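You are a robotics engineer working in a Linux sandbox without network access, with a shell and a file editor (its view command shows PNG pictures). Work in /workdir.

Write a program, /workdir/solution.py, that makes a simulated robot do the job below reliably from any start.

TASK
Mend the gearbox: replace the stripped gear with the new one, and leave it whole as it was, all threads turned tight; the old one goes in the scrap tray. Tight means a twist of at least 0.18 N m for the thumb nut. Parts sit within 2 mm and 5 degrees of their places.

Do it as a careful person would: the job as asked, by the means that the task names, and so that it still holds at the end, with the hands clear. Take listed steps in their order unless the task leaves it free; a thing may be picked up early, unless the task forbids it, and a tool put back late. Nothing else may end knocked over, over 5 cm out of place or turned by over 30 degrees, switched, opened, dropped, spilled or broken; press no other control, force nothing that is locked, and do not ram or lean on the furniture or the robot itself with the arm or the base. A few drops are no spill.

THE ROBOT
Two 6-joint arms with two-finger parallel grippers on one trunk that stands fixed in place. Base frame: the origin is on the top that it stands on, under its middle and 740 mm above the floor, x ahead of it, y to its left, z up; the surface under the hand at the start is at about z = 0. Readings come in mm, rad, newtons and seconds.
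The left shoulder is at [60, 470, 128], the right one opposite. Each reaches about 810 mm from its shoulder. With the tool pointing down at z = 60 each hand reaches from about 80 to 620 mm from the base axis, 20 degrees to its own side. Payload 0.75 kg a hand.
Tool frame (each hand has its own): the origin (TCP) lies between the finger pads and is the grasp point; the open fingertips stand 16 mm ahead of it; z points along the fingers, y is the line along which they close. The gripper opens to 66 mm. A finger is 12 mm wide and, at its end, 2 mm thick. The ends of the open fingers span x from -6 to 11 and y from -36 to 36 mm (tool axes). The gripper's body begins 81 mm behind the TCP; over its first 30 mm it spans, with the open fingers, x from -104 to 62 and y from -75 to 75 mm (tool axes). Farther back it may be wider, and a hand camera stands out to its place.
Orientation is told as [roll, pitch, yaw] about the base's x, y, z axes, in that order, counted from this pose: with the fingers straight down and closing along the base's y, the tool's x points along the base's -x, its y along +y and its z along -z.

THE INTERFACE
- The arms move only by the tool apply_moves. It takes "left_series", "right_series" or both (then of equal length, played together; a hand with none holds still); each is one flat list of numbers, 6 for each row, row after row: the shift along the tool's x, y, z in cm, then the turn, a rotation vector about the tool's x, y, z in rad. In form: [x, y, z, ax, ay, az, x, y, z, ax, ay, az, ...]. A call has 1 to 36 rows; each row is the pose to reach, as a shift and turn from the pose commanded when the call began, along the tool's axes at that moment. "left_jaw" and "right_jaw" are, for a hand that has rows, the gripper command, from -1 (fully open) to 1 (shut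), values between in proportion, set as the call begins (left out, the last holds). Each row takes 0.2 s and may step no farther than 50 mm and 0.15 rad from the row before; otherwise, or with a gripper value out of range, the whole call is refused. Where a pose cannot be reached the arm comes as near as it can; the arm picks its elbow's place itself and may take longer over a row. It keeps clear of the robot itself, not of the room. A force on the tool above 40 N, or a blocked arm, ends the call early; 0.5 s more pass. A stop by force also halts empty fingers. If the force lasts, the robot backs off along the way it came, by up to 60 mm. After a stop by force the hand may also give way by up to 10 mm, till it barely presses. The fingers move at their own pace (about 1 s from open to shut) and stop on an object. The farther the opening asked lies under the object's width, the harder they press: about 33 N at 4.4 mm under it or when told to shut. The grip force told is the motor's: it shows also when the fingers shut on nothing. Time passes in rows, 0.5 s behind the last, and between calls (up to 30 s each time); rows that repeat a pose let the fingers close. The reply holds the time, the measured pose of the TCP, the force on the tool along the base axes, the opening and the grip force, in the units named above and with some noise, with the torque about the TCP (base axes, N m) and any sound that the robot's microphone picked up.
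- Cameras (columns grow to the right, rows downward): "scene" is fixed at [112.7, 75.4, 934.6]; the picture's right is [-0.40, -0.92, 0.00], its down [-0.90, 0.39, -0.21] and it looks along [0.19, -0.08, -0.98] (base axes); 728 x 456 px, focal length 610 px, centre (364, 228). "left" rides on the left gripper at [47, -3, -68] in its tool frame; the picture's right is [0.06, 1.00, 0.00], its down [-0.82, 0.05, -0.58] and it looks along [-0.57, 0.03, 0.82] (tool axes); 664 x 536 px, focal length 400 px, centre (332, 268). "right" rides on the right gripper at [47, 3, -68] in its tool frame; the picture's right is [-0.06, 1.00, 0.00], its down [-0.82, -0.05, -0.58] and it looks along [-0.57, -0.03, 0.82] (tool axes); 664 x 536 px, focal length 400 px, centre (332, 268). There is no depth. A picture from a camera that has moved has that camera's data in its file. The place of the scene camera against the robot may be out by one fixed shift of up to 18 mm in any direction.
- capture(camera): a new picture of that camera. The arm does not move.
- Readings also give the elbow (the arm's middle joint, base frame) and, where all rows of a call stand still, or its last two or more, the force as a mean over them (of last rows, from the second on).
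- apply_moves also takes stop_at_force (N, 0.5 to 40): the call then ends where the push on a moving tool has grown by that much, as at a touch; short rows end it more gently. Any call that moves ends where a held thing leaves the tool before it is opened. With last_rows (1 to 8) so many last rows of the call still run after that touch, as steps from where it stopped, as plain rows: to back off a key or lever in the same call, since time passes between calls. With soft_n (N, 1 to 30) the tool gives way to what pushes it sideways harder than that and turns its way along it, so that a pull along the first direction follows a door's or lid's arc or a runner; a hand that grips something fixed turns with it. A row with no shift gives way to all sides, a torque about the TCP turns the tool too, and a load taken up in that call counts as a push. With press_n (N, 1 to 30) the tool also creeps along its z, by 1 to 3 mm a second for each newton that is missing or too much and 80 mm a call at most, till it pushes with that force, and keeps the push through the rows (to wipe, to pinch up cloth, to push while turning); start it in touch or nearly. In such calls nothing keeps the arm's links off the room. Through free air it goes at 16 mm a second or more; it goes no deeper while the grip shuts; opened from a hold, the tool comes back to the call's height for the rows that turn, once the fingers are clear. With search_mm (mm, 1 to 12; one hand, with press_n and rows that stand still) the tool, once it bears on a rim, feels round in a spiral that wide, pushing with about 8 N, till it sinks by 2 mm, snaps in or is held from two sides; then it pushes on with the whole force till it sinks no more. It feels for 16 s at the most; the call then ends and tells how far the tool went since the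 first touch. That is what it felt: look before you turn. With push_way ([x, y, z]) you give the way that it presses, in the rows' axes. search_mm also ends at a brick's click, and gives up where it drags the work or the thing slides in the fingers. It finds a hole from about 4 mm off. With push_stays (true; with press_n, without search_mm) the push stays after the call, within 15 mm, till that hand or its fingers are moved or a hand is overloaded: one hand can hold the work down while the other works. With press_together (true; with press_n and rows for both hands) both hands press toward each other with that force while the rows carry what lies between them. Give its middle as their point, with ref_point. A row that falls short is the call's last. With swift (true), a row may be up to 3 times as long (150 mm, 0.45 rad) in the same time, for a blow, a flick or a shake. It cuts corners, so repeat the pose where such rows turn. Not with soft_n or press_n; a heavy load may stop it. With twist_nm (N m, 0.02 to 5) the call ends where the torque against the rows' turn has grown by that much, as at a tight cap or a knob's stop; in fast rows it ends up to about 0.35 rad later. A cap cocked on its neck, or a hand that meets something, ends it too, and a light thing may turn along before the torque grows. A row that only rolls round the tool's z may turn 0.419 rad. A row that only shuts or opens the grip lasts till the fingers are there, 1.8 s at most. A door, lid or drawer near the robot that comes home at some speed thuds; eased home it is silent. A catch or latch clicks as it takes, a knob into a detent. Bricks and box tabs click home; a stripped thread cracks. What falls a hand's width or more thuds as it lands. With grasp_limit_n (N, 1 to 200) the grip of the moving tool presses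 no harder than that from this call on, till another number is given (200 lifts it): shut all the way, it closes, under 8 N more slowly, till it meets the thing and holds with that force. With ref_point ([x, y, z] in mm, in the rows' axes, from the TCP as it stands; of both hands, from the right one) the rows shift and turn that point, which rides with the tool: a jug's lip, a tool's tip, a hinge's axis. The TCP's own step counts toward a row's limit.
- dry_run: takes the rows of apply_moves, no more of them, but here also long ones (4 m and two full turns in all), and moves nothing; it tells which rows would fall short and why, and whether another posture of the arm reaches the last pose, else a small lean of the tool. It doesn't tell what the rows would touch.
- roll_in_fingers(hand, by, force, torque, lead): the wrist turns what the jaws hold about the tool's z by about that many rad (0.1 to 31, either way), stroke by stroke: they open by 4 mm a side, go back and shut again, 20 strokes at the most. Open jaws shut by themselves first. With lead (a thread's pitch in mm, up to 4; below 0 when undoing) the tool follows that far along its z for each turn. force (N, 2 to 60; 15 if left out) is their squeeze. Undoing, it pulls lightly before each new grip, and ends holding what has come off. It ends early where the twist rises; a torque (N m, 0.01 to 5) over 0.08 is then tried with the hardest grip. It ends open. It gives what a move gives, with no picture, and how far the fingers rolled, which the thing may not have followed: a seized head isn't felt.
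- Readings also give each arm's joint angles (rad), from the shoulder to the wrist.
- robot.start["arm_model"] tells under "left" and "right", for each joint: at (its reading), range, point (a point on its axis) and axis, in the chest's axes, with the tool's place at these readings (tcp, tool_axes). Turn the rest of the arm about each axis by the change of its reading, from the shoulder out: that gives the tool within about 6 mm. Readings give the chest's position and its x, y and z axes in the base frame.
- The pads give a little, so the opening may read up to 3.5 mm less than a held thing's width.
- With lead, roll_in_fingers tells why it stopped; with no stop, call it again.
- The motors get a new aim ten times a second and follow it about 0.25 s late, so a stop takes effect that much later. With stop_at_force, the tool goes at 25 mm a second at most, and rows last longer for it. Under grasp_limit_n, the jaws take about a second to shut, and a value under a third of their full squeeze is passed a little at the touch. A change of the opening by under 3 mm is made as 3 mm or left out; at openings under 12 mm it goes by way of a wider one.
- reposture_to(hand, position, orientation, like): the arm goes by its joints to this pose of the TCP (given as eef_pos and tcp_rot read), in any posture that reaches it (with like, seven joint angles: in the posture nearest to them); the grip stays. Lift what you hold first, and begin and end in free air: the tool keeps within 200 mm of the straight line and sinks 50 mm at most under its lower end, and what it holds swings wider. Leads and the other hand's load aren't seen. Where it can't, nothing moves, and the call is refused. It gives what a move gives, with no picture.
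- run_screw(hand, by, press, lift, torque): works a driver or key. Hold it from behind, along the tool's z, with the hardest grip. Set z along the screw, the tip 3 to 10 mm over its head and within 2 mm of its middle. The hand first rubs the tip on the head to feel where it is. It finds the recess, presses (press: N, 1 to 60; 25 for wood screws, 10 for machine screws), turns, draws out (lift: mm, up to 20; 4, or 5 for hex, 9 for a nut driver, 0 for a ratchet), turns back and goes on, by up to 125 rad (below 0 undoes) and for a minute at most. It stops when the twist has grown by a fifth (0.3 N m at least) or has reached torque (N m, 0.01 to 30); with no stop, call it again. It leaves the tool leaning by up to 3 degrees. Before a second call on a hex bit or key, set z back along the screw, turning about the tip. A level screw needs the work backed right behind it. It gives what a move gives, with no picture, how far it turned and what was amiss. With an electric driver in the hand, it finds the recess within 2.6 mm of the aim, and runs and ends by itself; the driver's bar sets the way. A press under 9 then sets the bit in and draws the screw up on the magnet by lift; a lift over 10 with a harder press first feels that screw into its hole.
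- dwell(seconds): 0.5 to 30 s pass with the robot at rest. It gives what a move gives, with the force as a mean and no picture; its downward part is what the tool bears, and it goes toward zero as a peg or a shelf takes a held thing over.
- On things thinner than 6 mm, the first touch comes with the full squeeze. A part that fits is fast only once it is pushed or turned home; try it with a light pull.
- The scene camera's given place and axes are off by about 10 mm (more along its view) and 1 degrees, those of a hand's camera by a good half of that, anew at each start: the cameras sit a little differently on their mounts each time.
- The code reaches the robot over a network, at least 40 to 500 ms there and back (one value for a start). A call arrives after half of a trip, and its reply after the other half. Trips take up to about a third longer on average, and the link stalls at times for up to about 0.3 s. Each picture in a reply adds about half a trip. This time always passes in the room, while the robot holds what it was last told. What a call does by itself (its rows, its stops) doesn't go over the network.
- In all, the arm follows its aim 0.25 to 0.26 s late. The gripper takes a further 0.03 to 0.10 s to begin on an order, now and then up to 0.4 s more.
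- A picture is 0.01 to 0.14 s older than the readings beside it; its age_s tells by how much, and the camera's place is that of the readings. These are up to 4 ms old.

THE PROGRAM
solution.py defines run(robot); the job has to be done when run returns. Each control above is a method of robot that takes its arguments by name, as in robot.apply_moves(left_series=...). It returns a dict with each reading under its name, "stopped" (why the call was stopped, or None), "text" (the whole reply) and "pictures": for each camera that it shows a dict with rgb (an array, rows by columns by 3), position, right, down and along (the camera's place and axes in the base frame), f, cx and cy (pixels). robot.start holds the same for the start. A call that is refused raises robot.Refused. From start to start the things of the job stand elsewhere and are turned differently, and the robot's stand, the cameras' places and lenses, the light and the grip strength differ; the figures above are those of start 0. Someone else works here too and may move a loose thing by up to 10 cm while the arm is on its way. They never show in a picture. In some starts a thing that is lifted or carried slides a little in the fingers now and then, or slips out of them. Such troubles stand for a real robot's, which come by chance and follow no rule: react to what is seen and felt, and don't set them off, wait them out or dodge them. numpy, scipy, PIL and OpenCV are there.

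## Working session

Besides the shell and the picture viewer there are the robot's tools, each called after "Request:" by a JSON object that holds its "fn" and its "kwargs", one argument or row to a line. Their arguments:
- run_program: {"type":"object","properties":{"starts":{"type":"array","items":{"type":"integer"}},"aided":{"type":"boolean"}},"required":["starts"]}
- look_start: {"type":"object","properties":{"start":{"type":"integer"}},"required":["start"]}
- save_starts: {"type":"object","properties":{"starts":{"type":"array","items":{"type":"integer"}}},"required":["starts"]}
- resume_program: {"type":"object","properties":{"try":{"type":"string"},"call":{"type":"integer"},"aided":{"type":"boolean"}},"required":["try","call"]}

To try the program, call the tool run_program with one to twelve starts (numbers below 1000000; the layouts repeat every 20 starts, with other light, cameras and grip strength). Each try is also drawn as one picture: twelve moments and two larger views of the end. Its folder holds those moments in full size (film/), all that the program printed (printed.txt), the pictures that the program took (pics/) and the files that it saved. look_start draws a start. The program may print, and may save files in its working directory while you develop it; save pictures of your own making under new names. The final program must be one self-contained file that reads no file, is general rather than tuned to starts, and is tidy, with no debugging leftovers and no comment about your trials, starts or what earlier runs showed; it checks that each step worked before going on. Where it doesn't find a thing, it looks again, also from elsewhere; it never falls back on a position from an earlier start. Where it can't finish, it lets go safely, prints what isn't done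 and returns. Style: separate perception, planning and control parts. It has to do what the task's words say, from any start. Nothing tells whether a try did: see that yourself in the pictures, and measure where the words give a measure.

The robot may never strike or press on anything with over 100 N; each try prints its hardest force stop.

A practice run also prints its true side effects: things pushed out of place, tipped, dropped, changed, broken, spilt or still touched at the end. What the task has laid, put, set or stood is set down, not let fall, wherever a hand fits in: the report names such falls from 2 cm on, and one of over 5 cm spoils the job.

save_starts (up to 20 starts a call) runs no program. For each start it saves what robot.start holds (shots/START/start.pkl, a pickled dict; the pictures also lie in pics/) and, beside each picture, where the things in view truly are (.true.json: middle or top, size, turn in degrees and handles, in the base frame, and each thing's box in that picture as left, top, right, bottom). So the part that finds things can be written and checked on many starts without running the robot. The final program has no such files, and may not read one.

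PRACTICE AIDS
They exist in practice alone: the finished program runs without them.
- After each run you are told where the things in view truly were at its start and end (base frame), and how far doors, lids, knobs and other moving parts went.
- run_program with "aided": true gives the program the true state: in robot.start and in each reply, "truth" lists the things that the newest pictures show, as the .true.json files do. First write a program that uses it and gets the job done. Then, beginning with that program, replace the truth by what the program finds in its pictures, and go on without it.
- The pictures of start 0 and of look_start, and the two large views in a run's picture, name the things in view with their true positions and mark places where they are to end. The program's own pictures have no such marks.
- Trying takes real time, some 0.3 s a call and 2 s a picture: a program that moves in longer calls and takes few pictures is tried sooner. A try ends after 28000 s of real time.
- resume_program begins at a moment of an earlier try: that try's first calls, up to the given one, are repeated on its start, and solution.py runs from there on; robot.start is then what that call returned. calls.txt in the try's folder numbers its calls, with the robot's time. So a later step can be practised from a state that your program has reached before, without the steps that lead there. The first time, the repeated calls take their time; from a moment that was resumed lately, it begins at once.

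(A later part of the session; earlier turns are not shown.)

View /workdir/runs/041_start313/film.png

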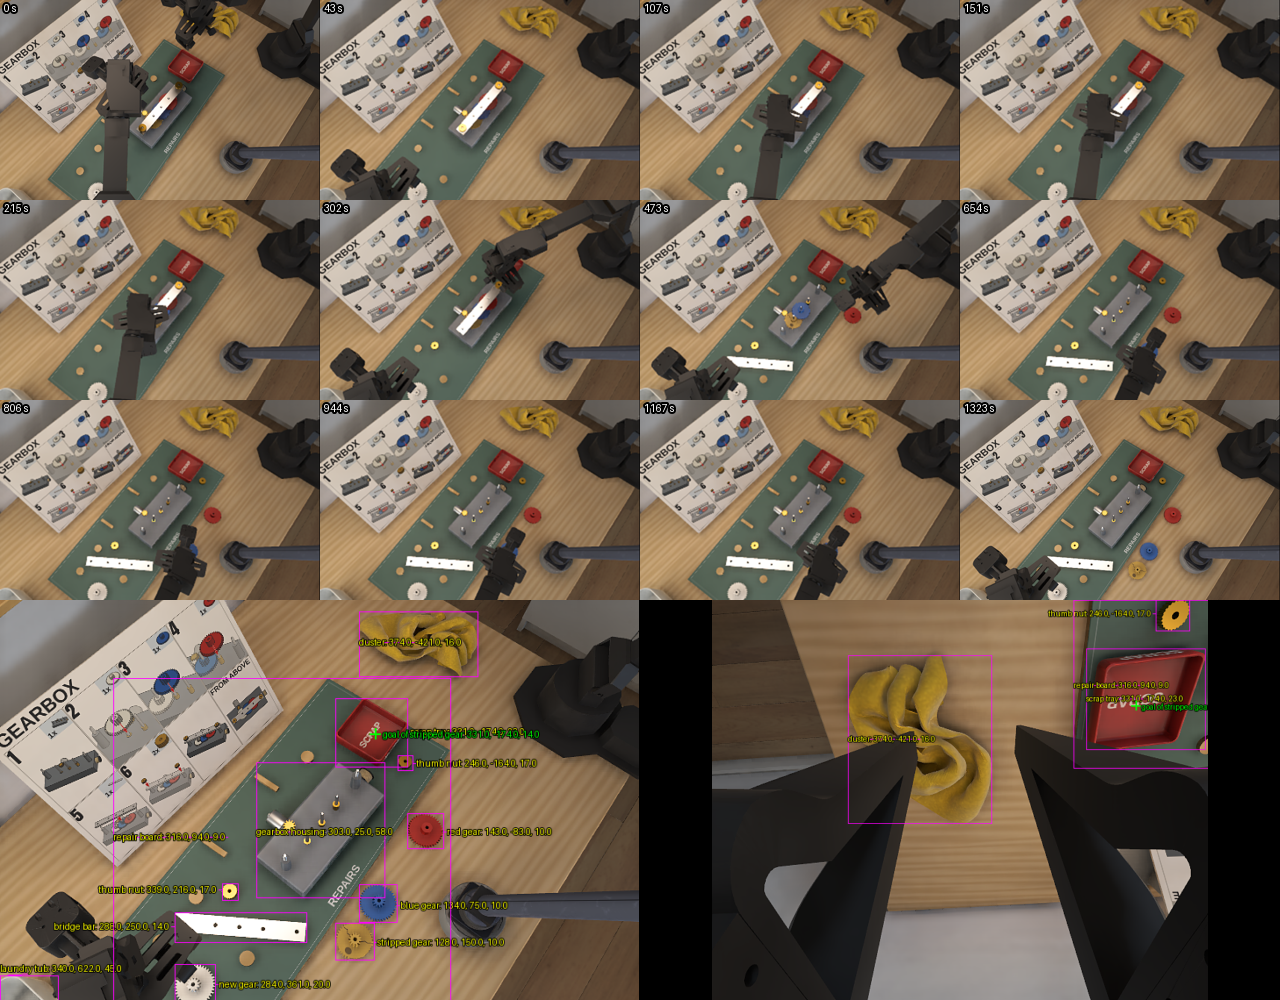

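```bash
cd /workdir && cat src/60_plan.py
```

```text
# =====================================================================
# Planning
# =====================================================================

CLEAR_HEIGHT = 122.0            # whatever is above this passes over the gearbox
MEETING = (290.0, 0.0, 280.0)   # where one hand takes a part from the other
CLEAR_SIGHT = 0.94 * Z - 0.34 * X   # the line of sight past the fingers, in the tool's axes
ANY_TURN = np.arange(16) * np.pi / 8
USUAL_LEANS = (0, -0.15, 0.15, -0.3, 0.3)
WIDE_LEANS = (-0.45, 0.45, -0.6, 0.6)
STEEP_LEANS = (-1.3, 1.3, -1.57, 1.57, -2.0, 2.0, -2.3, 2.3, -2.6, 2.6, -2.9, 2.9, np.pi)
SIDEWAYS, UNDERNEATH = 1.0, 1.8     # the leans from which a grip counts as one from the side, or from below


def other_side(side):
    return SIDES[1 - SIDES.index(side)]


def excess(amount, scale):
    """A cost that grows with the square of an amount, once that is above zero."""
    return (np.maximum(amount, 0) / scale) ** 2


def grip_for(kind, lean):
    """A part's pose in the tool frame when the hand leans this much about its closing line."""
    if abs(lean) < SIDEWAYS:
        height, overlap = kind.tip_height + 7 * (np.cos(lean) + abs(np.sin(lean))), 7
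    else:
        height, overlap = kind.waist, min(kind.size[2] - kind.waist - 1.5 + 4 * abs(np.sin(lean)), 7)
    return inverse(pose(height * Z, turn(lean * Y) @ TOOL_DOWN) @ pose((overlap - FINGERTIP) * Z))


def lean_of(grip):
    return np.arctan2(grip[0, 2], -grip[2, 2])


def grip_width(kind, grip):
    return kind.width if abs(lean_of(grip)) < SIDEWAYS else kind.rim_width


def grip_opening(kind, grip):
    return min(grip_width(kind, grip) + 20, Arm.FULL_OPENING)


def holding(part, where, grip, like):
    """The tool's pose that has a part at where. A round part leaves the tool facing as like does."""
    return (turned_like(where, like @ grip) if part.kind.teeth else where) @ inverse(grip)


def footing(grip):
    """A grip as it would be if the part reached a little lower than the hand does, in case it does not."""
    lowest = carry(inverse(grip), hand_points(20, 30)[0])[:, 2].min()
    return grip @ pose(min(lowest - 1.0, 0) * Z)


def hang(tool, part=None, grip=None):
    """How far the hand, or the part held with this grip, reaches below the TCP."""
    points = hand_points(20, 30)[0]
    if grip is not None:
        points = np.vstack([points, carry(grip, part.kind.wire[0])])
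    return -(points @ tool[2, :3]).min()


class Planner:
    """Chooses hands, grasps, viewpoints and spots, by a cost that grows near the limits of reach and room."""
    TOO_HARD = 100.0

    def __init__(self, bench):
        self.bench, self.chains = bench, bench.calibration.chains
        self.relay, self.reserved = flat_pose(150, 0), {}

    def strain(self, side, tool):
        chain = self.chains[side]
        stretch = chain.stretch(tool)
        if stretch > 610:
            return np.inf
        joints = chain.posture(chain.eased(tool))
        if np.any(joints < chain.limits[:, 0] + 0.12) or np.any(joints > chain.limits[:, 1] - 0.12):
            return np.inf
        wrist = excess(0.55 - joints[4], 0.05) + excess(abs(joints[3]) - 2.0, 0.15) + 0.15 * joints[5] ** 2
        trunk = excess(80 - chain.wrist(tool)[0], 6)
        return excess(stretch - 555, 12) + excess(260 - stretch, 20) + wrist + trunk

    def crowding(self, tool, part, grip):
        """How near the hand, with its fingers round a part, comes to the ground and to other things."""
        points, margins = hand_points(grip_width(part.kind, grip), grip_opening(part.kind, grip))
        points = carry(tool, points)
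        low = points[:, 2] < CLEAR_HEIGHT
        if not low.any():
            return 0.0
        ground = min(BOARD_TOP, carry(tool @ grip, part.kind.wire[0])[:, 2].min())
        gaps = [points[low, 2] - ground] + [solid.gaps(points[low]) for solid in self.bench.solids(part)]
        return excess(1 - np.min(gaps / margins[low]), 1 / 6)

    def best_tool(self, side, part, where, grip, turns):
        """Of the ways to have a part at where, turned about its own axis, the easiest: its cost and tool pose."""
        if part.kind.teeth:
            grip = turned_like(grip, pose())
        best = np.inf, where @ inverse(grip)
        for angle in turns:
            tool = where @ flat_pose(0, 0, 0, angle) @ inverse(grip)
            cost = excess(np.pi - tilt_of(tool) - 0.3, 0.12)
            if cost < min(best[0], self.TOO_HARD):
                above = at_height(tool, CLEAR_HEIGHT + hang(tool, part, grip))
                cost += max(self.strain(side, tool), self.strain(side, above))
                if cost < best[0]:
                    best = min(best, (cost + self.crowding(tool, part, grip), tool), key=lambda option: option[0])
        return best

    def tool_at_spot(self, side, part, grip, spot):
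        return self.best_tool(side, part, spot, grip, ANY_TURN if part.kind.teeth else (0,))

    def tool_at_seat(self, side, part, grip):
        return self.best_tool(side, part, self.bench.gearbox @ part.seat, grip, (0, np.pi) if part.kind.teeth else (0,))

    def tool_at_tray(self, side, part, grip):
        return self.tool_at_spot(side, part, grip, flat_pose(*self.bench.tray.place[:2, 3], BOARD_TOP + TRAY_FLOOR))

    def tool_at_part(self, side, part, grip):
        return self.tool_at_seat(side, part, grip) if part.seated else self.tool_at_spot(side, part, grip, part.place)

    def grips(self, part, leans=USUAL_LEANS):
        """The grips that a part can be held with, each with a cost for its lean."""
        return [(grip_for(part.kind, lean) @ flat_pose(0, 0, 0, flip), min((lean / 0.1) ** 2, 40))
                for lean in leans for flip in ((0,) if part.kind.teeth else (0, np.pi))]

    def ease(self, side, part, spot):
        """The cost of the best grasp that this hand has on a part at a spot."""
        return min(cost + self.tool_at_spot(side, part, grip, spot)[0] for grip, cost in self.grips(part))

    def choose_grasp(self, part, tool_at_goal=None):
        """The hand and the grip to fetch a part with; and the hand to pass it on to, if that is needed."""
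        def costs(tool_at, ways):
            return np.array([tool_at(side, part, grip)[0] for side, grip, _ in ways])

        def tool_at_relay(side, part, grip):
            return self.tool_at_spot(side, part, grip, self.relay)

        ways = [(side, grip, cost) for side in SIDES for grip, cost in self.grips(part)]
        leaning = np.array([cost for _, _, cost in ways])
        awry = np.where((leaning > 0) & (part.kind is NUT), np.inf, 0)
        fetch = leaning + costs(self.tool_at_part, ways) + (awry if part.seated else 0)
        total, next_side = fetch, None
        if tool_at_goal:
            bring, relay = costs(tool_at_goal, ways) + awry, costs(tool_at_relay, ways)
            first, second = fetch + relay, leaning + relay + bring
            total = fetch + bring
            if first.min() + second.min() + 8 < total.min():
                total, next_side = first, ways[second.argmin()][0]
        if not total.min() < self.TOO_HARD:
            raise Setback(f"the {part.name} is out of reach")
        return *ways[total.argmin()][:2], next_side

    def choose_rescue(self, part):
        """The hand and the grip for a part that may lie anywhere and any way up."""
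        leans = USUAL_LEANS + WIDE_LEANS + (STEEP_LEANS if part.kind.teeth else ())
        cost, side, grip = min(((cost / 4 + self.tool_at_part(side, part, grip)[0], side, grip)
                                for side in SIDES for grip, cost in self.grips(part, leans)),
                               key=lambda option: option[0])
        if not cost < self.TOO_HARD:
            raise Setback(f"the {part.name} lies where no hand gets at it")
        return side, grip

    def choose_meeting(self, side, part):
        """The poses of this hand and the other as they meet on the held part in mid-air, their fingers crosswise."""
        options, across = [], (X if side == "right" else -X)
        for lean, roll, cross in product(np.arange(0.9, 1.9, 0.22), ANY_TURN, (-np.pi / 2, np.pi / 2)):
            offer = pose(MEETING, turn(lean * across) @ TOOL_DOWN @ turn(roll * Z))
            take = offer @ turned_like(part.grip, pose()) @ flat_pose(0, 0, 0, cross) @ inverse(grip_for(part.kind, 0))
            cost = sum(self.strain(hand, tool @ pose(-back * Z))
                       for hand, tool in ((side, offer), (other_side(side), take)) for back in (0, 100))
            options.append((cost + (take[2, 2] - offer[2, 2]) ** 2, offer, take))
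        cost, offer, take = min(options, key=lambda option: option[0])
        if not cost < self.TOO_HARD:
            raise Setback(f"the hands cannot meet on the {part.name}")
        return offer, take

    def spots(self, part, sides, near):
        """Bare, level spots for a part, as poses with costs; those first that suit these hands and lie near."""
        bench = self.bench
        grid = level_grid(bench.XS, bench.YS, 0.0)
        local = np.abs(carry(inverse(bench.gearbox), grid))
        ahead = grid[..., 0] - bench.gearbox[0, 3]
        bare = (bench.housing_gaps() > 7) & ((bench.levels == BOARD_TOP) | (ahead < -60))
        taken = [(other.kind, other.place) for other in bench.parts
                 if other is not part and other.place is not None and not other.lost]
        if len(sides) == 1:
            taken += [(other.kind, spot) for other, spot in self.reserved.items() if other is not part]
        for kind, place in taken:
            offsets = np.abs(carry(inverse(place), grid + place[2, 3] * Z))
            bare &= np.any(offsets[..., :2] > np.maximum(np.add(kind.size[:2], 4), 24), axis=-1)
        cost = np.linalg.norm(grid[..., :2] - near[:2, 3], axis=-1) / 100 + 1.5 * (bench.levels == 0)
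        cost += excess(110 - np.hypot(np.maximum(local[..., 0] - 94, 0), local[..., 1]), 15)
        cost += excess(ahead - 20, 35) + excess(170 - grid[..., 0], 25)
        for side in sides:
            away = np.linalg.norm((grid - self.chains[side].shoulder)[..., :2], axis=-1)
            cost += excess(away - 460, 40) + excess(280 - away, 30)
        around = level_grid(*[np.arange(-126, 127, 3.0)] * 2, 0.0)
        found = []
        for swing in (0.0,) if part.kind.teeth else np.arange(-8, 8) * np.pi / 16:
            yaw = yaw_of(near) + swing
            room = (np.linalg.norm(around, axis=-1) < max(part.kind.size[0] + 8, 32) if part.kind.teeth
                    else np.all(np.abs(around @ turn(yaw * Z))[..., :2] < np.add(part.kind.size[:2], (8, 14)), axis=-1))
            fits = sum(cv2.erode(np.uint8(bare & (bench.levels == level)), np.uint8(room), borderValue=0)
                       for level in (0.0, BOARD_TOP))
            costs = np.where(fits, cost + 0.3 * abs(swing), np.inf)
            for _ in range(16):
                i, j = np.unravel_index(costs.argmin(), costs.shape)
                if np.isfinite(costs[i, j]):
                    found.append((costs[i, j], flat_pose(bench.XS[i], bench.YS[j], bench.levels[i, j], yaw)))
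                costs[max(i - 7, 0):i + 7, max(j - 7, 0):j + 7] = np.inf
        return sorted(found, key=lambda entry: entry[0])[:16]

    def choose_spot(self, side, part, grip, near, next_side=None):
        """Where a hand lays a part down, maybe for the other to take it up: the spot and the tool's pose."""
        best = self.TOO_HARD, None, None
        for cost, spot in self.spots(part, {side, next_side or side}, near):
            if cost < best[0]:
                effort, tool = self.tool_at_spot(side, part, grip, spot)
                cost += effort + (self.ease(next_side, part, spot) if next_side else 0)
                best = min(best, (cost, spot, tool), key=lambda option: option[0])
        if best[1] is None:
            self.reserved = {}
            raise Setback(f"there is no room to lay the {part.name} down")
        return best[1:]

    def reserve_room(self):
        """Set room aside for passing a gear from hand to hand, and for the bar, before small parts take it."""
        bench = self.bench
        options = [(cost + sum(self.ease(side, bench.old, spot) for side in SIDES), spot)
                   for cost, spot in self.spots(bench.old, SIDES, bench.gearbox)[:6]]
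        self.relay = min(options, key=lambda option: option[0], default=(0, self.relay))[1]
        self.reserved = {bench.old: self.relay}
        side, grip, _ = self.choose_grasp(bench.bar)
        self.reserved[bench.bar] = self.choose_spot(side, bench.bar, grip, bench.pose_of(bench.bar))[0]

    def viewpoint(self, side, point, distance, twist):
        """A tool pose whose camera has the point in clear view at this distance, leaning as reach demands."""
        chain, camera = self.chains[side], self.bench.calibration.mount(side)[:3, 3]
        away = unit((point - chain.shoulder) * (1, 1, 0))
        upright = turn((np.arctan2(away[1], away[0]) + twist) * Z) @ TOOL_DOWN
        for lean in np.arange(0, 0.9, 0.05):
            axes = turn(lean * np.cross(away, Z)) @ upright
            tool = pose(point - axes @ (camera + distance * CLEAR_SIGHT), axes)
            tool = at_height(tool, max(tool[2, 3], CLEAR_HEIGHT + 35))
            if chain.stretch(tool) < 565:
                break
        return tool

    def nearest_side(self, point):
        return min(SIDES, key=lambda side: np.linalg.norm(point - self.chains[side].shoulder))

    def rest_pose(self, side):
        return pose(self.chains[side].shoulder * (1, 0.8, 1) + (200, 0, 150), TOOL_DOWN)
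```

```bash
cd /workdir && cat src/70_job.py | sed -n 1,330p
```

```text
# =====================================================================
# The job
# =====================================================================

class Hands:
    """What the hands can do with one part: look for it, pick it up, lay it down, fit it on."""
    SURVEY = {"right": ((320, -20, 10), (330, -200, 10)), "left": ((320, 60, 10), (300, 270, 10))}
    # Views of the gearbox to calibrate on: how far toward the arm's own end, distance, twist of the hand.
    VIEWS = ((0, 260, 0), (0.5, 200, 1.1), (0.5, 200, -1.1), (0.8, 180, 2.3),
             (0, 220, 0.5), (0, 220, -0.5), (0.5, 240, 1.7), (0.5, 240, -1.7))
    # Offsets to try in turn when a part does not go on.
    PECKS = ((0, 0), (0, 0), (0, 0), (1, 0), (-1, 0), (0, 1), (0, -1), *product((1.3, -1.3), repeat=2))

    def __init__(self, robot):
        self.bench = Bench(robot.start)
        self.planner = Planner(self.bench)
        self.arms = {side: Arm(robot, side, self.bench.calibration) for side in SIDES}
        self.seat_known = {side: self.bench.see_fingers(Picture(robot.start["pictures"][side], side), arm.opening)
                           for side, arm in self.arms.items()}
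        self.arm = self.arms["left"]
        self.nut_seats = {}     # the height at which each nut was seen while it was still tight

    @property
    def held(self):
        return next((part for part in self.bench.parts if part.grip is not None), None)

    def use(self, side):
        """Make this arm the working one, after the other has gone out of its way."""
        if self.arm.side != side:
            self.rest()
            self.arm = self.arms[side]
        return self.arm

    def rest(self):
        self.travel(self.planner.rest_pose(self.arm.side))

    def clear_of_bench(self, tool):
        """A pose raised, if need be, until the hand and its load pass over the gearbox."""
        part = self.held
        return at_height(tool, max(tool[2, 3], CLEAR_HEIGHT + hang(tool, part, part and part.grip)))

    def rise(self, pace=20):
        """Go straight up until the hand and its load are clear of the gearbox."""
        arm, part = self.arm, self.held
        start, clear = arm.tool, self.clear_of_bench(arm.tool)
        for extra in (0, 8):
            if arm.tool[2, 3] < clear[2, 3] - 6:
                arm.move(shifted(clear, extra * Z), pace, free=extra > 0)
            if not arm.in_step:
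                arm.regain_step()
        if part and arm.tool[2, 3] < clear[2, 3] - 15:
            arm.move(start, 5, free=False)
            self.let_go(part)
            part.lost = part.astray = True
            raise Setback(f"the {part.name} is caught")

    def travel(self, target, **options):
        """Go to a pose by a way that is clear of everything on the bench."""
        clear = self.clear_of_bench(target)
        self.rise()
        self.arm.move(clear, 45, rest=2, **options)
        if target[2, 3] < clear[2, 3]:
            self.arm.move(target, 25, rest=2)

    def look_at(self, side, point, distance, twist=0.0):
        arm = self.use(side)
        with suppress(OutOfReach):
            self.travel(self.planner.viewpoint(side, np.asarray(point, float), distance, twist),
                        opening=None if self.held else Arm.FULL_OPENING)
        picture = arm.look()
        if not self.seat_known[side] and not self.held:
            self.seat_known[side] = self.bench.see_fingers(picture.uncovered(), arm.opening)
        return self.bench.aim_picture(picture)

    def look_near(self, point, distance, twist=0.0):
        """Look at a point with the nearer hand, and take the gearbox's measure too if it is close by."""
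        picture = self.look_at(self.planner.nearest_side(point), point, distance, twist)
        if self.bench.over_gearbox(pose(point), 60):
            self.bench.see_gearbox(picture)
        return picture

    def survey(self):
        """Find the gearbox, calibrate both arms on it, and map the bench."""
        bench, pictures, found = self.bench, [], False
        for side, points in self.SURVEY.items():
            for point in points:
                pictures.append(self.look_at(side, point, 380))
                found |= bench.see_gearbox(pictures[-1]) if found else bench.see_gearbox(pictures[-1], 260, np.pi)
            if not found:
                self.find_gearbox()
                found = True
            end, good = STUDS[SIDES.index(side)], 0
            for share, distance, twist in self.VIEWS:
                if good < 4:
                    point = carry(bench.gearbox, (share * end, 0, 70))
                    pictures.append(self.look_at(side, point, distance, -twist * np.sign(end)))
                    good += bench.see_gearbox(pictures[-1])
            if good < 3:
                raise Setback(f"the {side} camera does not make out the gearbox")
        bench.map_ground(pictures)
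        for part in (bench.new, bench.tray):
            bench.find_lying(pictures, part, 450)
        self.planner.reserve_room()

    def search_points(self, middle):
        """Points to look at: where a thing was, round about there, and then the whole bench."""
        middle = np.r_[middle[:2], BOARD_TOP]
        near = [(middle, 300, 0.0), (middle, 300, 1.5), (middle, 300, -1.5)]
        near += [(middle + 110 * way, 330, 0.0) for way in (Y, -X, -Y, X)]
        bench = product((350, 180, 30, -30, -180, -350), (220, 380))
        return near + [(np.array([x, y, BOARD_TOP]), 380, 0.0) for y, x in bench]

    def find_gearbox(self):
        for point, distance, twist in self.search_points(self.bench.gearbox[:3, 3]):
            side = self.arm.side if self.held else self.planner.nearest_side(point)
            if self.bench.see_gearbox(self.look_at(side, point, distance, twist), 300, np.pi):
                return
        raise Setback("the gearbox is not to be seen")

    def find(self, part):
        """Look for a lost part until it is seen."""
        bench, pictures, tried = self.bench, [], []
        for point, distance, twist in self.search_points(part.place[:3, 3]):
            pictures.append(self.look_near(point, distance, twist))
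            if part.kind is TRAY:
                if bench.find_lying(pictures[-1:], part, np.linalg.norm(point - part.place[:3, 3]) + 200):
                    return
            elif len(pictures) >= 3:
                for guess in bench.guess_poses(pictures[-3:], part, point, 90)[:3]:
                    middle = part.kind.middle_of(guess)
                    if sum(np.linalg.norm(middle - other) < 20 for other in tried) < 2:
                        tried.append(middle)
                        if self.examine(part, middle):
                            return
        raise Setback(f"the {part.name} is not to be seen")

    def examine(self, part, point):
        """Look closely, from three sides, whether and how a part lies at a point."""
        bench = self.bench
        pictures = [self.look_near(point, 200, twist) for twist in (-1.8, 0, 1.8)]
        if bench.over_gearbox(pose(point)) and sum(bench.see_seated(picture, part) for picture in pictures) > 1:
            part.seated, part.place, part.lost = True, None, False
            part.astray &= part.kind is not NUT
            return True
        guesses = bench.guess_poses(pictures, part, point, 20)
        return bool(guesses) and bench.see_astray(pictures, part, guesses[0])

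    def sight_gearbox(self, needed=True):
        """Measure the gearbox, and what is held, from where the hand is."""
        picture, part = self.arm.look(), self.held
        if part and not self.bench.see_held(picture, part) and needed:
            raise Setback(f"the {part.name} cannot be made out in the fingers")
        before = self.bench.gearbox
        if not self.bench.see_gearbox(picture) and needed and self.bench.gearbox_in_view(picture):
            self.find_gearbox()
            raise Setback("the gearbox was not where it had been")
        if np.abs(change_between(before, self.bench.gearbox) * (1, 1, 1, 100, 100, 100)).max() > 10:
            raise Setback("the gearbox has been moved")
        return picture

    def sight_part(self, part, sigma):
        """Measure a part that is to be picked up; search the picture if it is not where it was."""
        if part.seated:
            self.sight_gearbox()
            return
        picture, before = self.arm.look(), part.place
        if not self.bench.see_lying(picture, part, sigma):
            if part.astray or not self.bench.find_lying([picture], part, 140):
                part.lost = True
                raise Setback(f"the {part.name} is not where it was")
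        if np.linalg.norm(part.place[:3, 3] - before[:3, 3]) > 5 * sigma:
            raise Setback(f"the {part.name} has been moved")

    def close_in(self, part, grip, tool):
        """Bring the open fingers round a part, looking on the way down."""
        def grasp_pose(height):
            target = holding(part, self.bench.pose_of(part), grip, tool)
            return shifted(target, height * (Z if part.seated else -target[:3, 2]))

        self.bench.calibration.gearbox_moved(1.0)
        self.travel(grasp_pose(60 if part.seated else 100), opening=grip_opening(part.kind, grip))
        self.sight_part(part, 4)
        self.arm.move(grasp_pose(28), 20, rest=2)
        self.sight_part(part, 2.5)
        self.arm.move(grasp_pose(0), 8)
        if self.arm.settle(grasp_pose(0)) > 3:
            raise Setback(f"the fingers did not get round the {part.name}")

    def reach_for(self, part):
        """Bring the open fingers of the hand that suits best round a part."""
        side, grip, _ = self.planner.choose_grasp(part)
        self.use(side)
        self.close_in(part, grip, self.planner.tool_at_part(side, part, grip)[1])

    def take_hold(self, part, where):
        """Note that the fingers have shut on a part at where."""
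        part.grip = inverse(self.arm.tool) @ where
        part.grip[1, 3] -= part.kind.middle_of(part.grip)[1]
        part.seated, part.place = False, None

    def pick_up(self, part, side, grip):
        arm, seated = self.use(side), part.seated
        self.close_in(part, grip, self.planner.tool_at_part(side, part, grip)[1])
        if seated and part.kind is NUT:
            self.take_hold(part, self.unscrew(part))
        else:
            arm.grasp(grip_width(part.kind, grip))
            self.take_hold(part, self.bench.pose_of(part))
        if part.astray and not seated:
            arm.move(arm.tool @ pose(-20 * Z), 5, free=False)
        self.rise(5 if seated or part.astray else 15)
        self.bench.calibration.gearbox_moved(1.5 * (seated or part.astray))
        if not self.bench.see_held(arm.look(), part):
            raise Setback(f"the {part.name} cannot be made out in the fingers")

    def hand_over(self, part):
        """Turn over a part that is held by its underside: the other hand takes it by its top in mid-air."""
        giver, taker = self.arm, self.arms[other_side(self.arm.side)]
        offer, take = self.planner.choose_meeting(giver.side, part)
        self.travel(offer)
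        self.bench.see_held(giver.look(), part)
        keeper, where = giver, giver.tool @ part.grip
        self.arm, part.place, part.grip, part.astray = taker, where, None, True
        try:
            self.close_in(part, grip_for(part.kind, 0), take)
            taker.grasp(part.kind.width)
            keeper, where = taker, part.place
        finally:
            self.arm = self.arms[other_side(keeper.side)]
            with suppress(Setback):
                self.arm.release(Arm.FULL_OPENING if keeper is taker else part.kind.width + 20)
                self.arm.move(self.arm.tool @ pose(-100 * Z), 15, free=False)
                self.rest()
            self.arm, part.lost = keeper, False
            self.take_hold(part, where)
        if not self.bench.see_held(taker.look(), part):
            raise Setback(f"the {part.name} cannot be made out in the fingers")

    def let_go(self, part):
        """Open the fingers and note where the part then is."""
        part.place, part.grip, part.astray = self.arm.tool @ part.grip, None, False
        self.arm.release(min(self.arm.opening + 16, Arm.FULL_OPENING))

    def lower_onto(self, part, where, tool):
        """Lower the held part from just above until it rests at where, let it go and draw back."""
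        arm = self.arm
        target = holding(part, where, footing(part.grip), tool)
        for depth in (3, 6, 9, 12, 15):
            arm.move(shifted(target, -depth * Z), 4, free=False)
            height = arm.tool[2, 3] - target[2, 3]
            if height > 1.8 - depth:
                break
        if height > 4.5:
            raise Setback(f"something is in the way under the {part.name}")
        self.let_go(part)
        part.place = at_height(levelled(part.place), min(part.place[2, 3], where[2, 3] + 2))
        arm.move(shifted(arm.tool, 45 * Z), 15, rest=2)
        if not self.bench.see_lying(arm.look(), part, 2.5):
            part.lost = True
            raise Setback(f"the {part.name} is not where it was laid")

    def tip_down(self, part):
        """Set a part that is held from the side on the edge of its underside, from where it tips upright."""
        nearest = grip_for(part.kind, np.clip(lean_of(part.grip), -0.6, 0.6))
        spot, tool = self.planner.choose_spot(self.arm.side, part, nearest, self.arm.tool)
        tool = at_height(tool, spot[2, 3] + hang(tool, part, part.grip))
        self.travel(shifted(tool, 20 * Z))
        self.arm.move(tool, 4, free=False)
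        self.let_go(part)
        part.lost = True
        self.arm.move(self.arm.tool @ pose(-40 * Z), 10, free=False)

    def lay_aside(self, part, next_side=None):
        if abs(lean_of(part.grip)) > UNDERNEATH:
            self.hand_over(part)
        if abs(lean_of(part.grip)) > SIDEWAYS:
            self.tip_down(part)
            return
        where = self.arm.tool @ part.grip
        spot, tool = self.planner.choose_spot(self.arm.side, part, footing(part.grip), where, next_side)
        self.travel(shifted(tool, 25 * Z))
        self.bench.see_held(self.arm.look(), part)
        try:
            self.lower_onto(part, spot, tool)
        except Setback:
            self.bench.block(spot)
            raise

    def lay_in_tray(self, part):
        bench, side, tray = self.bench, self.arm.side, self.bench.tray
        tool = self.planner.tool_at_tray(side, part, part.grip)[1]
        self.travel(shifted(tool, 45 * Z))
        picture = self.arm.look()
        bench.see_held(picture, part)
        if not bench.see_lying(picture, tray, 3):
            tray.lost = True
            raise Setback("the scrap tray is not where it was")
        floor = flat_pose(*tray.place[:2, 3], BOARD_TOP + TRAY_FLOOR)
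        self.arm.move(shifted(holding(part, floor, part.grip, tool), 12 * Z), 12)
        self.lower_onto(part, floor, tool)

    def fit_on(self, part):
        """Thread the held part onto its pin or studs and lower it as far as it goes by itself."""
        bench, arm = self.bench, self.arm
        entry = STUD_TOP if part.kind in (BAR, NUT) else PIN_TOP
        bottom = part.seat[2, 3] + THREAD_LENGTH * (part.kind is NUT)
        cost, tool = self.planner.tool_at_seat(arm.side, part, part.grip)
        if not cost < self.planner.TOO_HARD:
            raise Setback(f"the {part.name} sits too askew in the fingers")

        def over(height, offset=(0, 0)):
            return holding(part, bench.gearbox @ shifted(at_height(part.seat, height), (*offset, 0)), part.grip, tool)

        def highest():
            ends = np.outer((-1, 1), X) * (STUDS[1] if part.kind is BAR else 0)
            return carry(arm.tool @ part.grip, ends)[:, 2].max()

        bench.calibration.gearbox_moved(1.0)
        for aside in (0, 55, -55):
            self.travel(over(CLEAR_HEIGHT, (0, aside)))
            if bench.gearbox_in_view(self.sight_gearbox()):
                break
        if aside:
            self.travel(over(CLEAR_HEIGHT))
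        for offset in self.PECKS:
            arm.move(over(entry + 4, offset), 8)
            arm.settle(over(entry + 4, offset), 1.0)
            self.sight_gearbox()
```

```bash
cd /workdir && cat src/70_job.py | sed -n 330,700p
```

```text
            self.sight_gearbox()
            arm.settle(over(entry + 4, offset), 0.5)
            arm.move(over(entry - 8, offset), 2, free=False)
            bench.calibration.gearbox_moved(0.5)
            self.sight_gearbox(needed=False)
            if highest() < entry - 4:
                break
            arm.move(shifted(arm.tool, 6 * Z), 4, free=False)
        else:
            raise Setback(f"the {part.name} does not go on")
        arm.move(over(bottom - 2.5), 4, free=False)
        self.let_go(part)
        part.seated = True
        bench.calibration.gearbox_moved(1.0)
        if part.kind is not NUT:
            self.check_seat(part)
        part.place = None

    def check_seat(self, part):
        """Draw back from a part that has been fitted, and see that it sits."""
        self.arm.move(shifted(self.arm.tool, 40 * Z), 15, rest=2)
        if not self.bench.see_seated(self.sight_gearbox(needed=False), part):
            part.seated, part.lost = False, True
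            raise Setback(f"the {part.name} does not sit in its place")

    # Threads. The wrist turns the nut in strokes, and between them the open fingers go back and are centred anew.

    STROKE, TIGHT = 2.9, 0.21

    def regrip(self, nut, angle):
        """Take the nut on its stud with the wrist at this angle; tell how high it stands over its seat."""
        bench, arm, grip = self.bench, self.arm, grip_for(NUT, 0)
        if abs(angle - arm.roll_angle) > 0.1:
            arm.roll(angle - arm.roll_angle)
        arm.wait(1)
        bench.calibration.gearbox_moved(1.0)
        picture = self.sight_gearbox(needed=False)
        seat = bench.pose_of(nut)
        where = bench.fit_part(picture, nut, shifted(seat, THREAD_LENGTH / 2 * Z), (1.5, 1.5, 3, 0.01, 0.01, 0.01))
        if where is None:
            nut.seated, nut.place, nut.lost = False, seat, True
            raise Setback(f"the {nut.name} cannot be made out on its stud")
        if arm.settle(holding(nut, levelled(where), grip, arm.tool)) > 3:
            raise Setback(f"the fingers did not get round the {nut.name}")
        arm.grasp(NUT.width)
        return where[2, 3] - self.nut_seats.setdefault(nut, np.clip(where[2, 3], seat[2, 3] - 2, seat[2, 3] + 2))

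    def unscrew(self, nut):
        """Turn the nut until it is well off its thread, and tell its pose; the fingers end shut on it."""
        spare = 0
        for _ in range(16):
            spare += self.regrip(nut, self.STROKE) > THREAD_LENGTH - 1.3
            self.arm.roll(-2 * self.STROKE)
            if spare == 2:
                return shifted(self.bench.pose_of(nut), THREAD_LENGTH * Z)
            self.arm.release(NUT.width + 16)
        raise Setback(f"the {nut.name} does not come loose")

    def screw_down(self, nut):
        """Turn a nut that stands on its stud down to its seat, slowly toward the end, and tighten it."""
        arm, heights = self.arm, []
        for _ in range(16):
            heights.append(self.regrip(nut, -self.STROKE))
            if len(heights) > 3 and heights[-1] > max(heights[-4] - 1.0, 1.0):
                break
            near = heights[-1] < 2 * THREAD_PITCH
            stopped = not arm.roll(2 * self.STROKE, 1.5 * THREAD_PITCH, 0.17 if near else 0.4, twist_nm=0.12)
            arm.release(NUT.width + 16)
            twist = self.tighten(nut) if near and (stopped or heights[-1] < 0) else 0.0
            if twist > self.TIGHT:
                print(f"The {nut.name} is tight: it took {twist:.2f} N m.")
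                return
        raise Setback(f"the {nut.name} does not turn tight")

    def tighten(self, nut):
        """Turn the seated nut on in small steps; tell the twist that it took, less the wrist's own friction."""
        arm = self.arm

        def twist_after_step():
            arm.roll(0.05)
            return arm.twist

        arm.roll(-self.STROKE - arm.roll_angle)
        friction = np.mean([twist_after_step() for _ in range(7)][1:])
        height = self.regrip(nut, arm.roll_angle)
        twists, best = [0.0] * 3, 0.0
        while best < self.TIGHT + 0.06 and len(twists) < 33:
            twists.append(twist_after_step() - friction)
            best = max(best, np.mean(twists[-3:]))
        arm.release(NUT.width + 16)
        return best if height < 1.5 * THREAD_PITCH else 0.0


class Job(Hands):
    """The steps in their order. Each is tried again from whatever state a setback has left."""

    def recover(self):
        """Get the working hand into free air, and note what has become of its load."""
        arm, part = self.arm, self.held
        arm.load = None
        if part:
            arm.wait(5)
            if arm.opening > 8.5:       # more than a pin
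                arm.load = arm.opening
            else:
                part.place, part.grip, part.lost, part.astray = arm.tool @ part.grip, None, True, True
        if not self.held:
            arm.wait(3, opening=max(arm.opening + 12, 36))
        self.rise(8)
        self.bench.calibration.gearbox_moved(3.0)

    def persist(self, step, *arguments, tries=7):
        """Do a step, and again after a setback; tell whether it worked in the end."""
        for attempt in range(tries):
            try:
                if attempt:
                    self.recover()
                step(*arguments)
                return True
            except (Setback, ValueError) as setback:
                print(f"Setback: {setback}.")
        return False

    def retrieve(self, part):
        """Bring a part that is lost, has fallen or is still in the hand to a spot where it lies well."""
        for _ in range(3):
            if part.lost:
                self.find(part)
            if part.astray and part.grip is None:
                side, grip = self.planner.choose_rescue(part)
                try:
                    self.pick_up(part, side, grip)
                finally:
                    part.lost = part.place is not None
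            if part.grip is not None:
                self.lay_aside(part)
            if not part.lost:
                return
        raise Setback(f"the {part.name} does not come to lie upright")

    def fetch(self, part, tool_at_goal=None):
        """Get a part into the hand that can take it to its goal, by way of a spot that both reach if need be."""
        for _ in range(3):
            side, grip, next_side = self.planner.choose_grasp(part, tool_at_goal)
            self.pick_up(part, side, grip)
            if not next_side:
                return
            self.lay_aside(part, next_side)
        raise Setback(f"the {part.name} cannot be passed on")

    def take_out(self, part):
        self.retrieve(part)
        if part.seated:
            self.fetch(part)
            self.lay_aside(part)

    def scrap(self, part):
        self.retrieve(part)
        if self.bench.tray.lost:
            self.find(self.bench.tray)
        if not self.bench.in_tray(part):
            self.fetch(part, self.planner.tool_at_tray)
            self.lay_in_tray(part)

    def put_in(self, part):
        self.retrieve(part)
        if not part.seated:
            self.fetch(part, self.planner.tool_at_seat)
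            self.fit_on(part)
        elif part.kind is NUT:
            self.reach_for(part)
        if part.kind is NUT:
            self.screw_down(part)

    def inspect(self):
        """See that the bar and its nuts hold the gears in, and that the stripped gear still lies in the tray."""
        bench = self.bench
        for part in (*bench.nuts[::-1], bench.bar):
            pictures = (self.look_near(bench.pose_of(part)[:3, 3], 150, twist) for twist in (0.0, 1.5, -1.5))
            if not any(bench.see_seated(picture, part) for picture in pictures):
                raise Setback(f"the {part.name} is not seen in its place")
        if not bench.old.lost and bench.old.grip is None:
            bench.old.lost = not bench.see_lying(self.look_near(bench.old.place[:3, 3], 200), bench.old, 4)
        self.scrap(bench.old)

    def withdraw(self):
        """Lay down what is still held, and draw the hand clear."""
        self.recover()
        if self.held:
            self.lay_aside(self.held)
        self.rest()

    def abandon(self):
        """Lower what is held until it touches something, let go of it and draw the hand clear."""
        part = self.held
        if part:
            table = at_height(self.arm.tool, hang(self.arm.tool, part, part.grip))
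            with suppress(Setback):
                self.arm.move(table, 4, free=False, stop_at_force=15)
            self.let_go(part)
        self.rest()

    def steps(self):
        bench = self.bench
        yield "look the bench over", self.survey, ()
        for part in (*bench.nuts, bench.bar, bench.red, bench.blue):
            yield f"take the {part.name} off", self.take_out, (part,)
        yield "put the stripped gear in the scrap tray", self.scrap, (bench.old,)
        for part in (bench.new, bench.blue, bench.red, bench.bar, *bench.nuts):
            yield f"fit the {part.name}", self.put_in, (part,)
        yield "check the work", self.inspect, ()

    def run(self):
        steps = list(self.steps())
        for done, (_, step, arguments) in enumerate(steps):
            if not self.persist(step, *arguments):
                print("Not done: " + "; ".join(name for name, _, _ in steps[done:]) + ".")
                break
        if not self.persist(self.withdraw, tries=3):
            self.persist(self.abandon, tries=2)


def run(robot):
    Job(robot).run()
```

View /workdir/runs/041_start317/film.png

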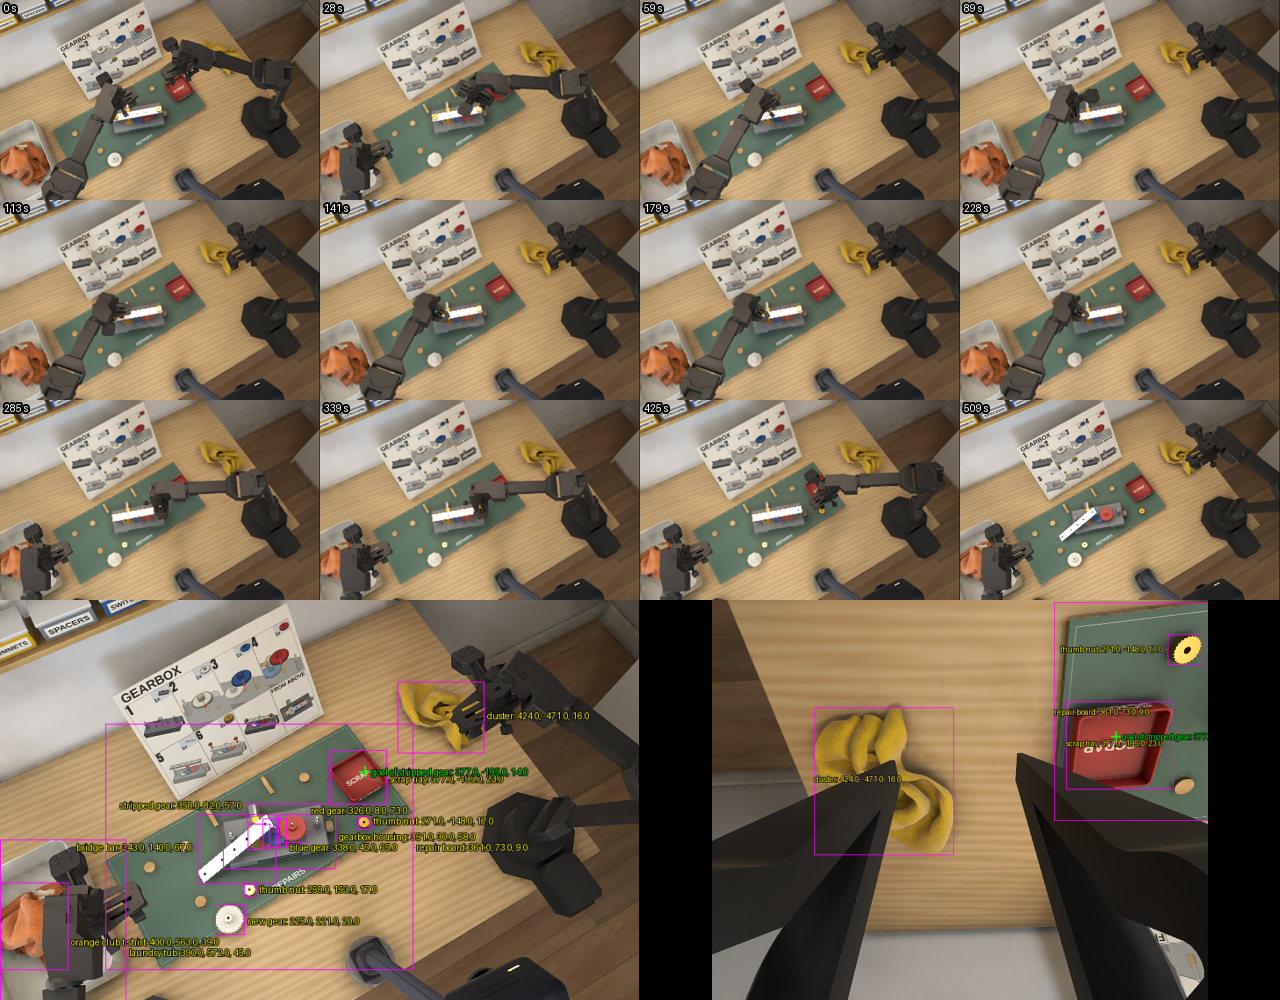

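View /workdir/runs/041_start323/film.png

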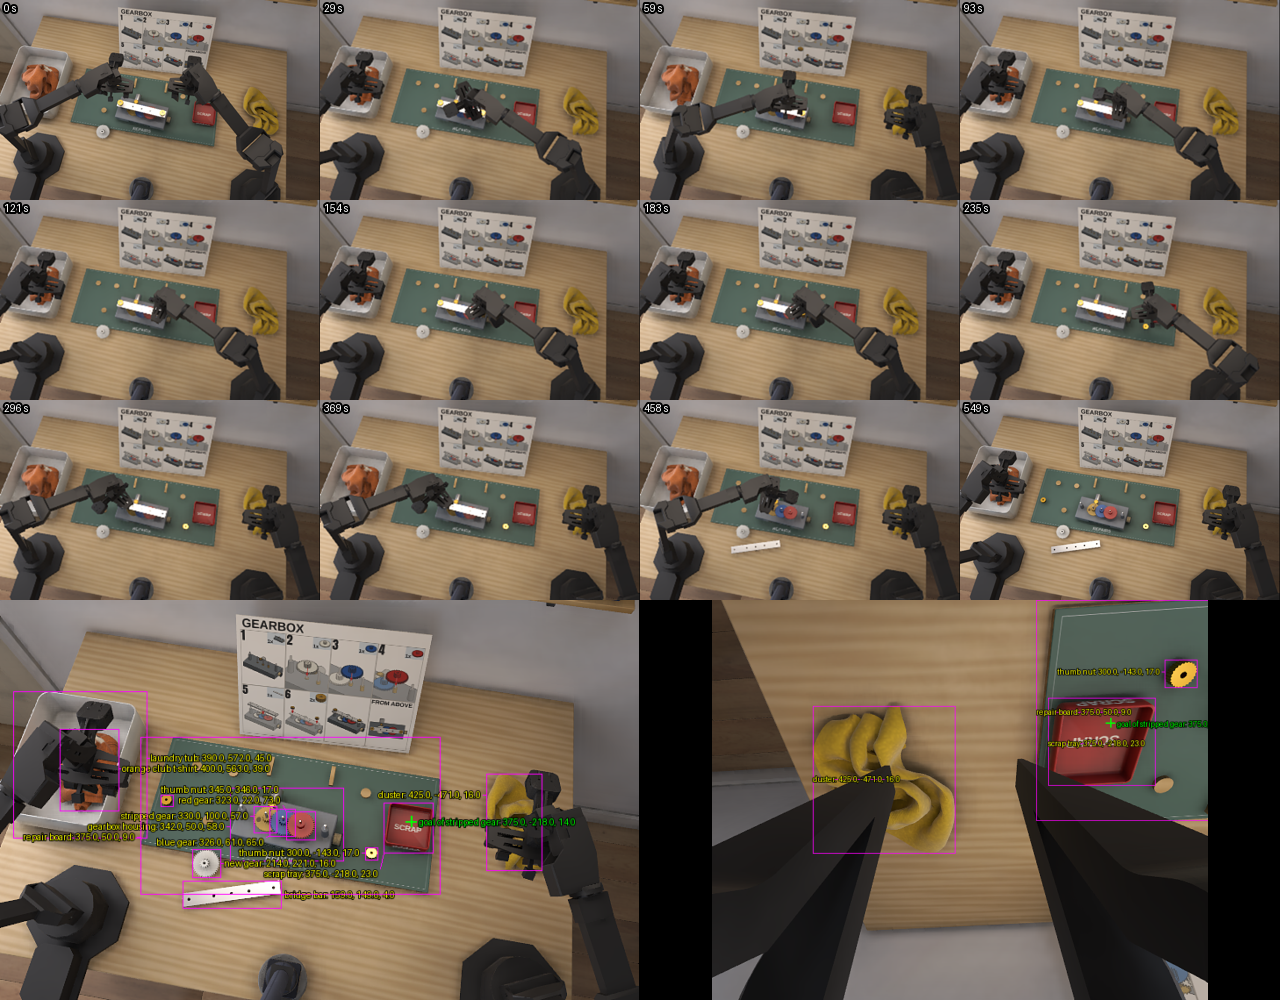

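```bash
cd /workdir && cp solution.py dev/old/solution_041.py && cp -r src dev/old/src_041 && ls runs/041_start323 && ls runs/041_start323/pics | tail -50 | tr '\n' ' ' && tail -75 runs/041_start323/calls.txt | cut -c1-170
```

```text
calls.txt
film
film.png
pics
printed.txt
solution.py
221_left.json 221_left.png 232_left.json 232_left.png 244_left.json 244_left.png 253_left.json 253_left.png 257_left.json 257_left.png 262_left.json 262_left.png 265_left.json 265_left.png 267_left.json 267_left.png 278_left.json 278_left.png 281_left.json 281_left.png 288_left.json 288_left.png 291_left.json 291_left.png 293_left.json 293_left.png 303_left.json 303_left.png 305_left.json 305_left.png 314_left.json 314_left.png 316_left.json 316_left.png 324_left.json 324_left.png 326_left.json 326_left.png 335_left.json 335_left.png 337_left.json 337_left.png 350_left.json 350_left.png 352_left.json 352_left.png 361_left.json 361_left.png 363_left.json 363_left.png 254 445.3 s apply_moves
255 445.4 s capture
256 447.5 s apply_moves
257 448.7 s apply_moves
258 449.9 s apply_moves
259 450.6 s apply_moves
260 452.4 s apply_moves
261 454.0 s apply_moves
262 456.8 s apply_moves
263 458.1 s apply_moves
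264 458.1 s capture
265 460.0 s apply_moves
266 460.1 s capture
267 462.2 s apply_moves
268 463.4 s apply_moves
269 464.6 s apply_moves
270 465.3 s apply_moves
271 467.5 s apply_moves
272 469.0 s apply_moves
273 471.8 s apply_moves
274 473.1 s apply_moves
275 473.1 s capture
276 475.1 s apply_moves
277 475.1 s capture
278 477.1 s apply_moves
279 477.9 s apply_moves
280 479.7 s apply_moves
281 481.2 s apply_moves
282 483.8 s apply_moves
283 485.1 s apply_moves
284 485.2 s capture
285 487.1 s apply_moves
286 487.2 s capture
287 489.2 s apply_moves
288 490.6 s apply_moves
289 491.8 s apply_moves
290 492.6 s apply_moves
291 494.5 s apply_moves
292 496.1 s apply_moves
293 498.7 s apply_moves
294 500.0 s apply_moves
295 500.0 s capture
296 502.2 s apply_moves
297 502.2 s capture
298 504.4 s apply_moves
299 505.5 s apply_moves
300 506.7 s apply_moves
301 507.9 s apply_moves
302 509.0 s apply_moves
303 510.2 s apply_moves
304 511.0 s apply_moves
305 512.9 s apply_moves
306 514.5 s apply_moves
307 517.1 s apply_moves
308 518.4 s apply_moves
309 518.5 s capture
310 520.6 s apply_moves
311 520.7 s capture
312 522.7 s apply_moves
313 523.9 s apply_moves
314 525.1 s apply_moves
315 525.8 s apply_moves
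316 527.8 s apply_moves
317 529.4 s apply_moves
318 532.1 s apply_moves
319 533.5 s apply_moves
320 533.5 s capture
321 535.3 s apply_moves
322 535.4 s capture
323 537.5 s apply_moves
324 538.3 s apply_moves
325 540.1 s apply_moves
326 541.6 s apply_moves
327 544.2 s apply_moves
328 549.0 s apply_moves
```

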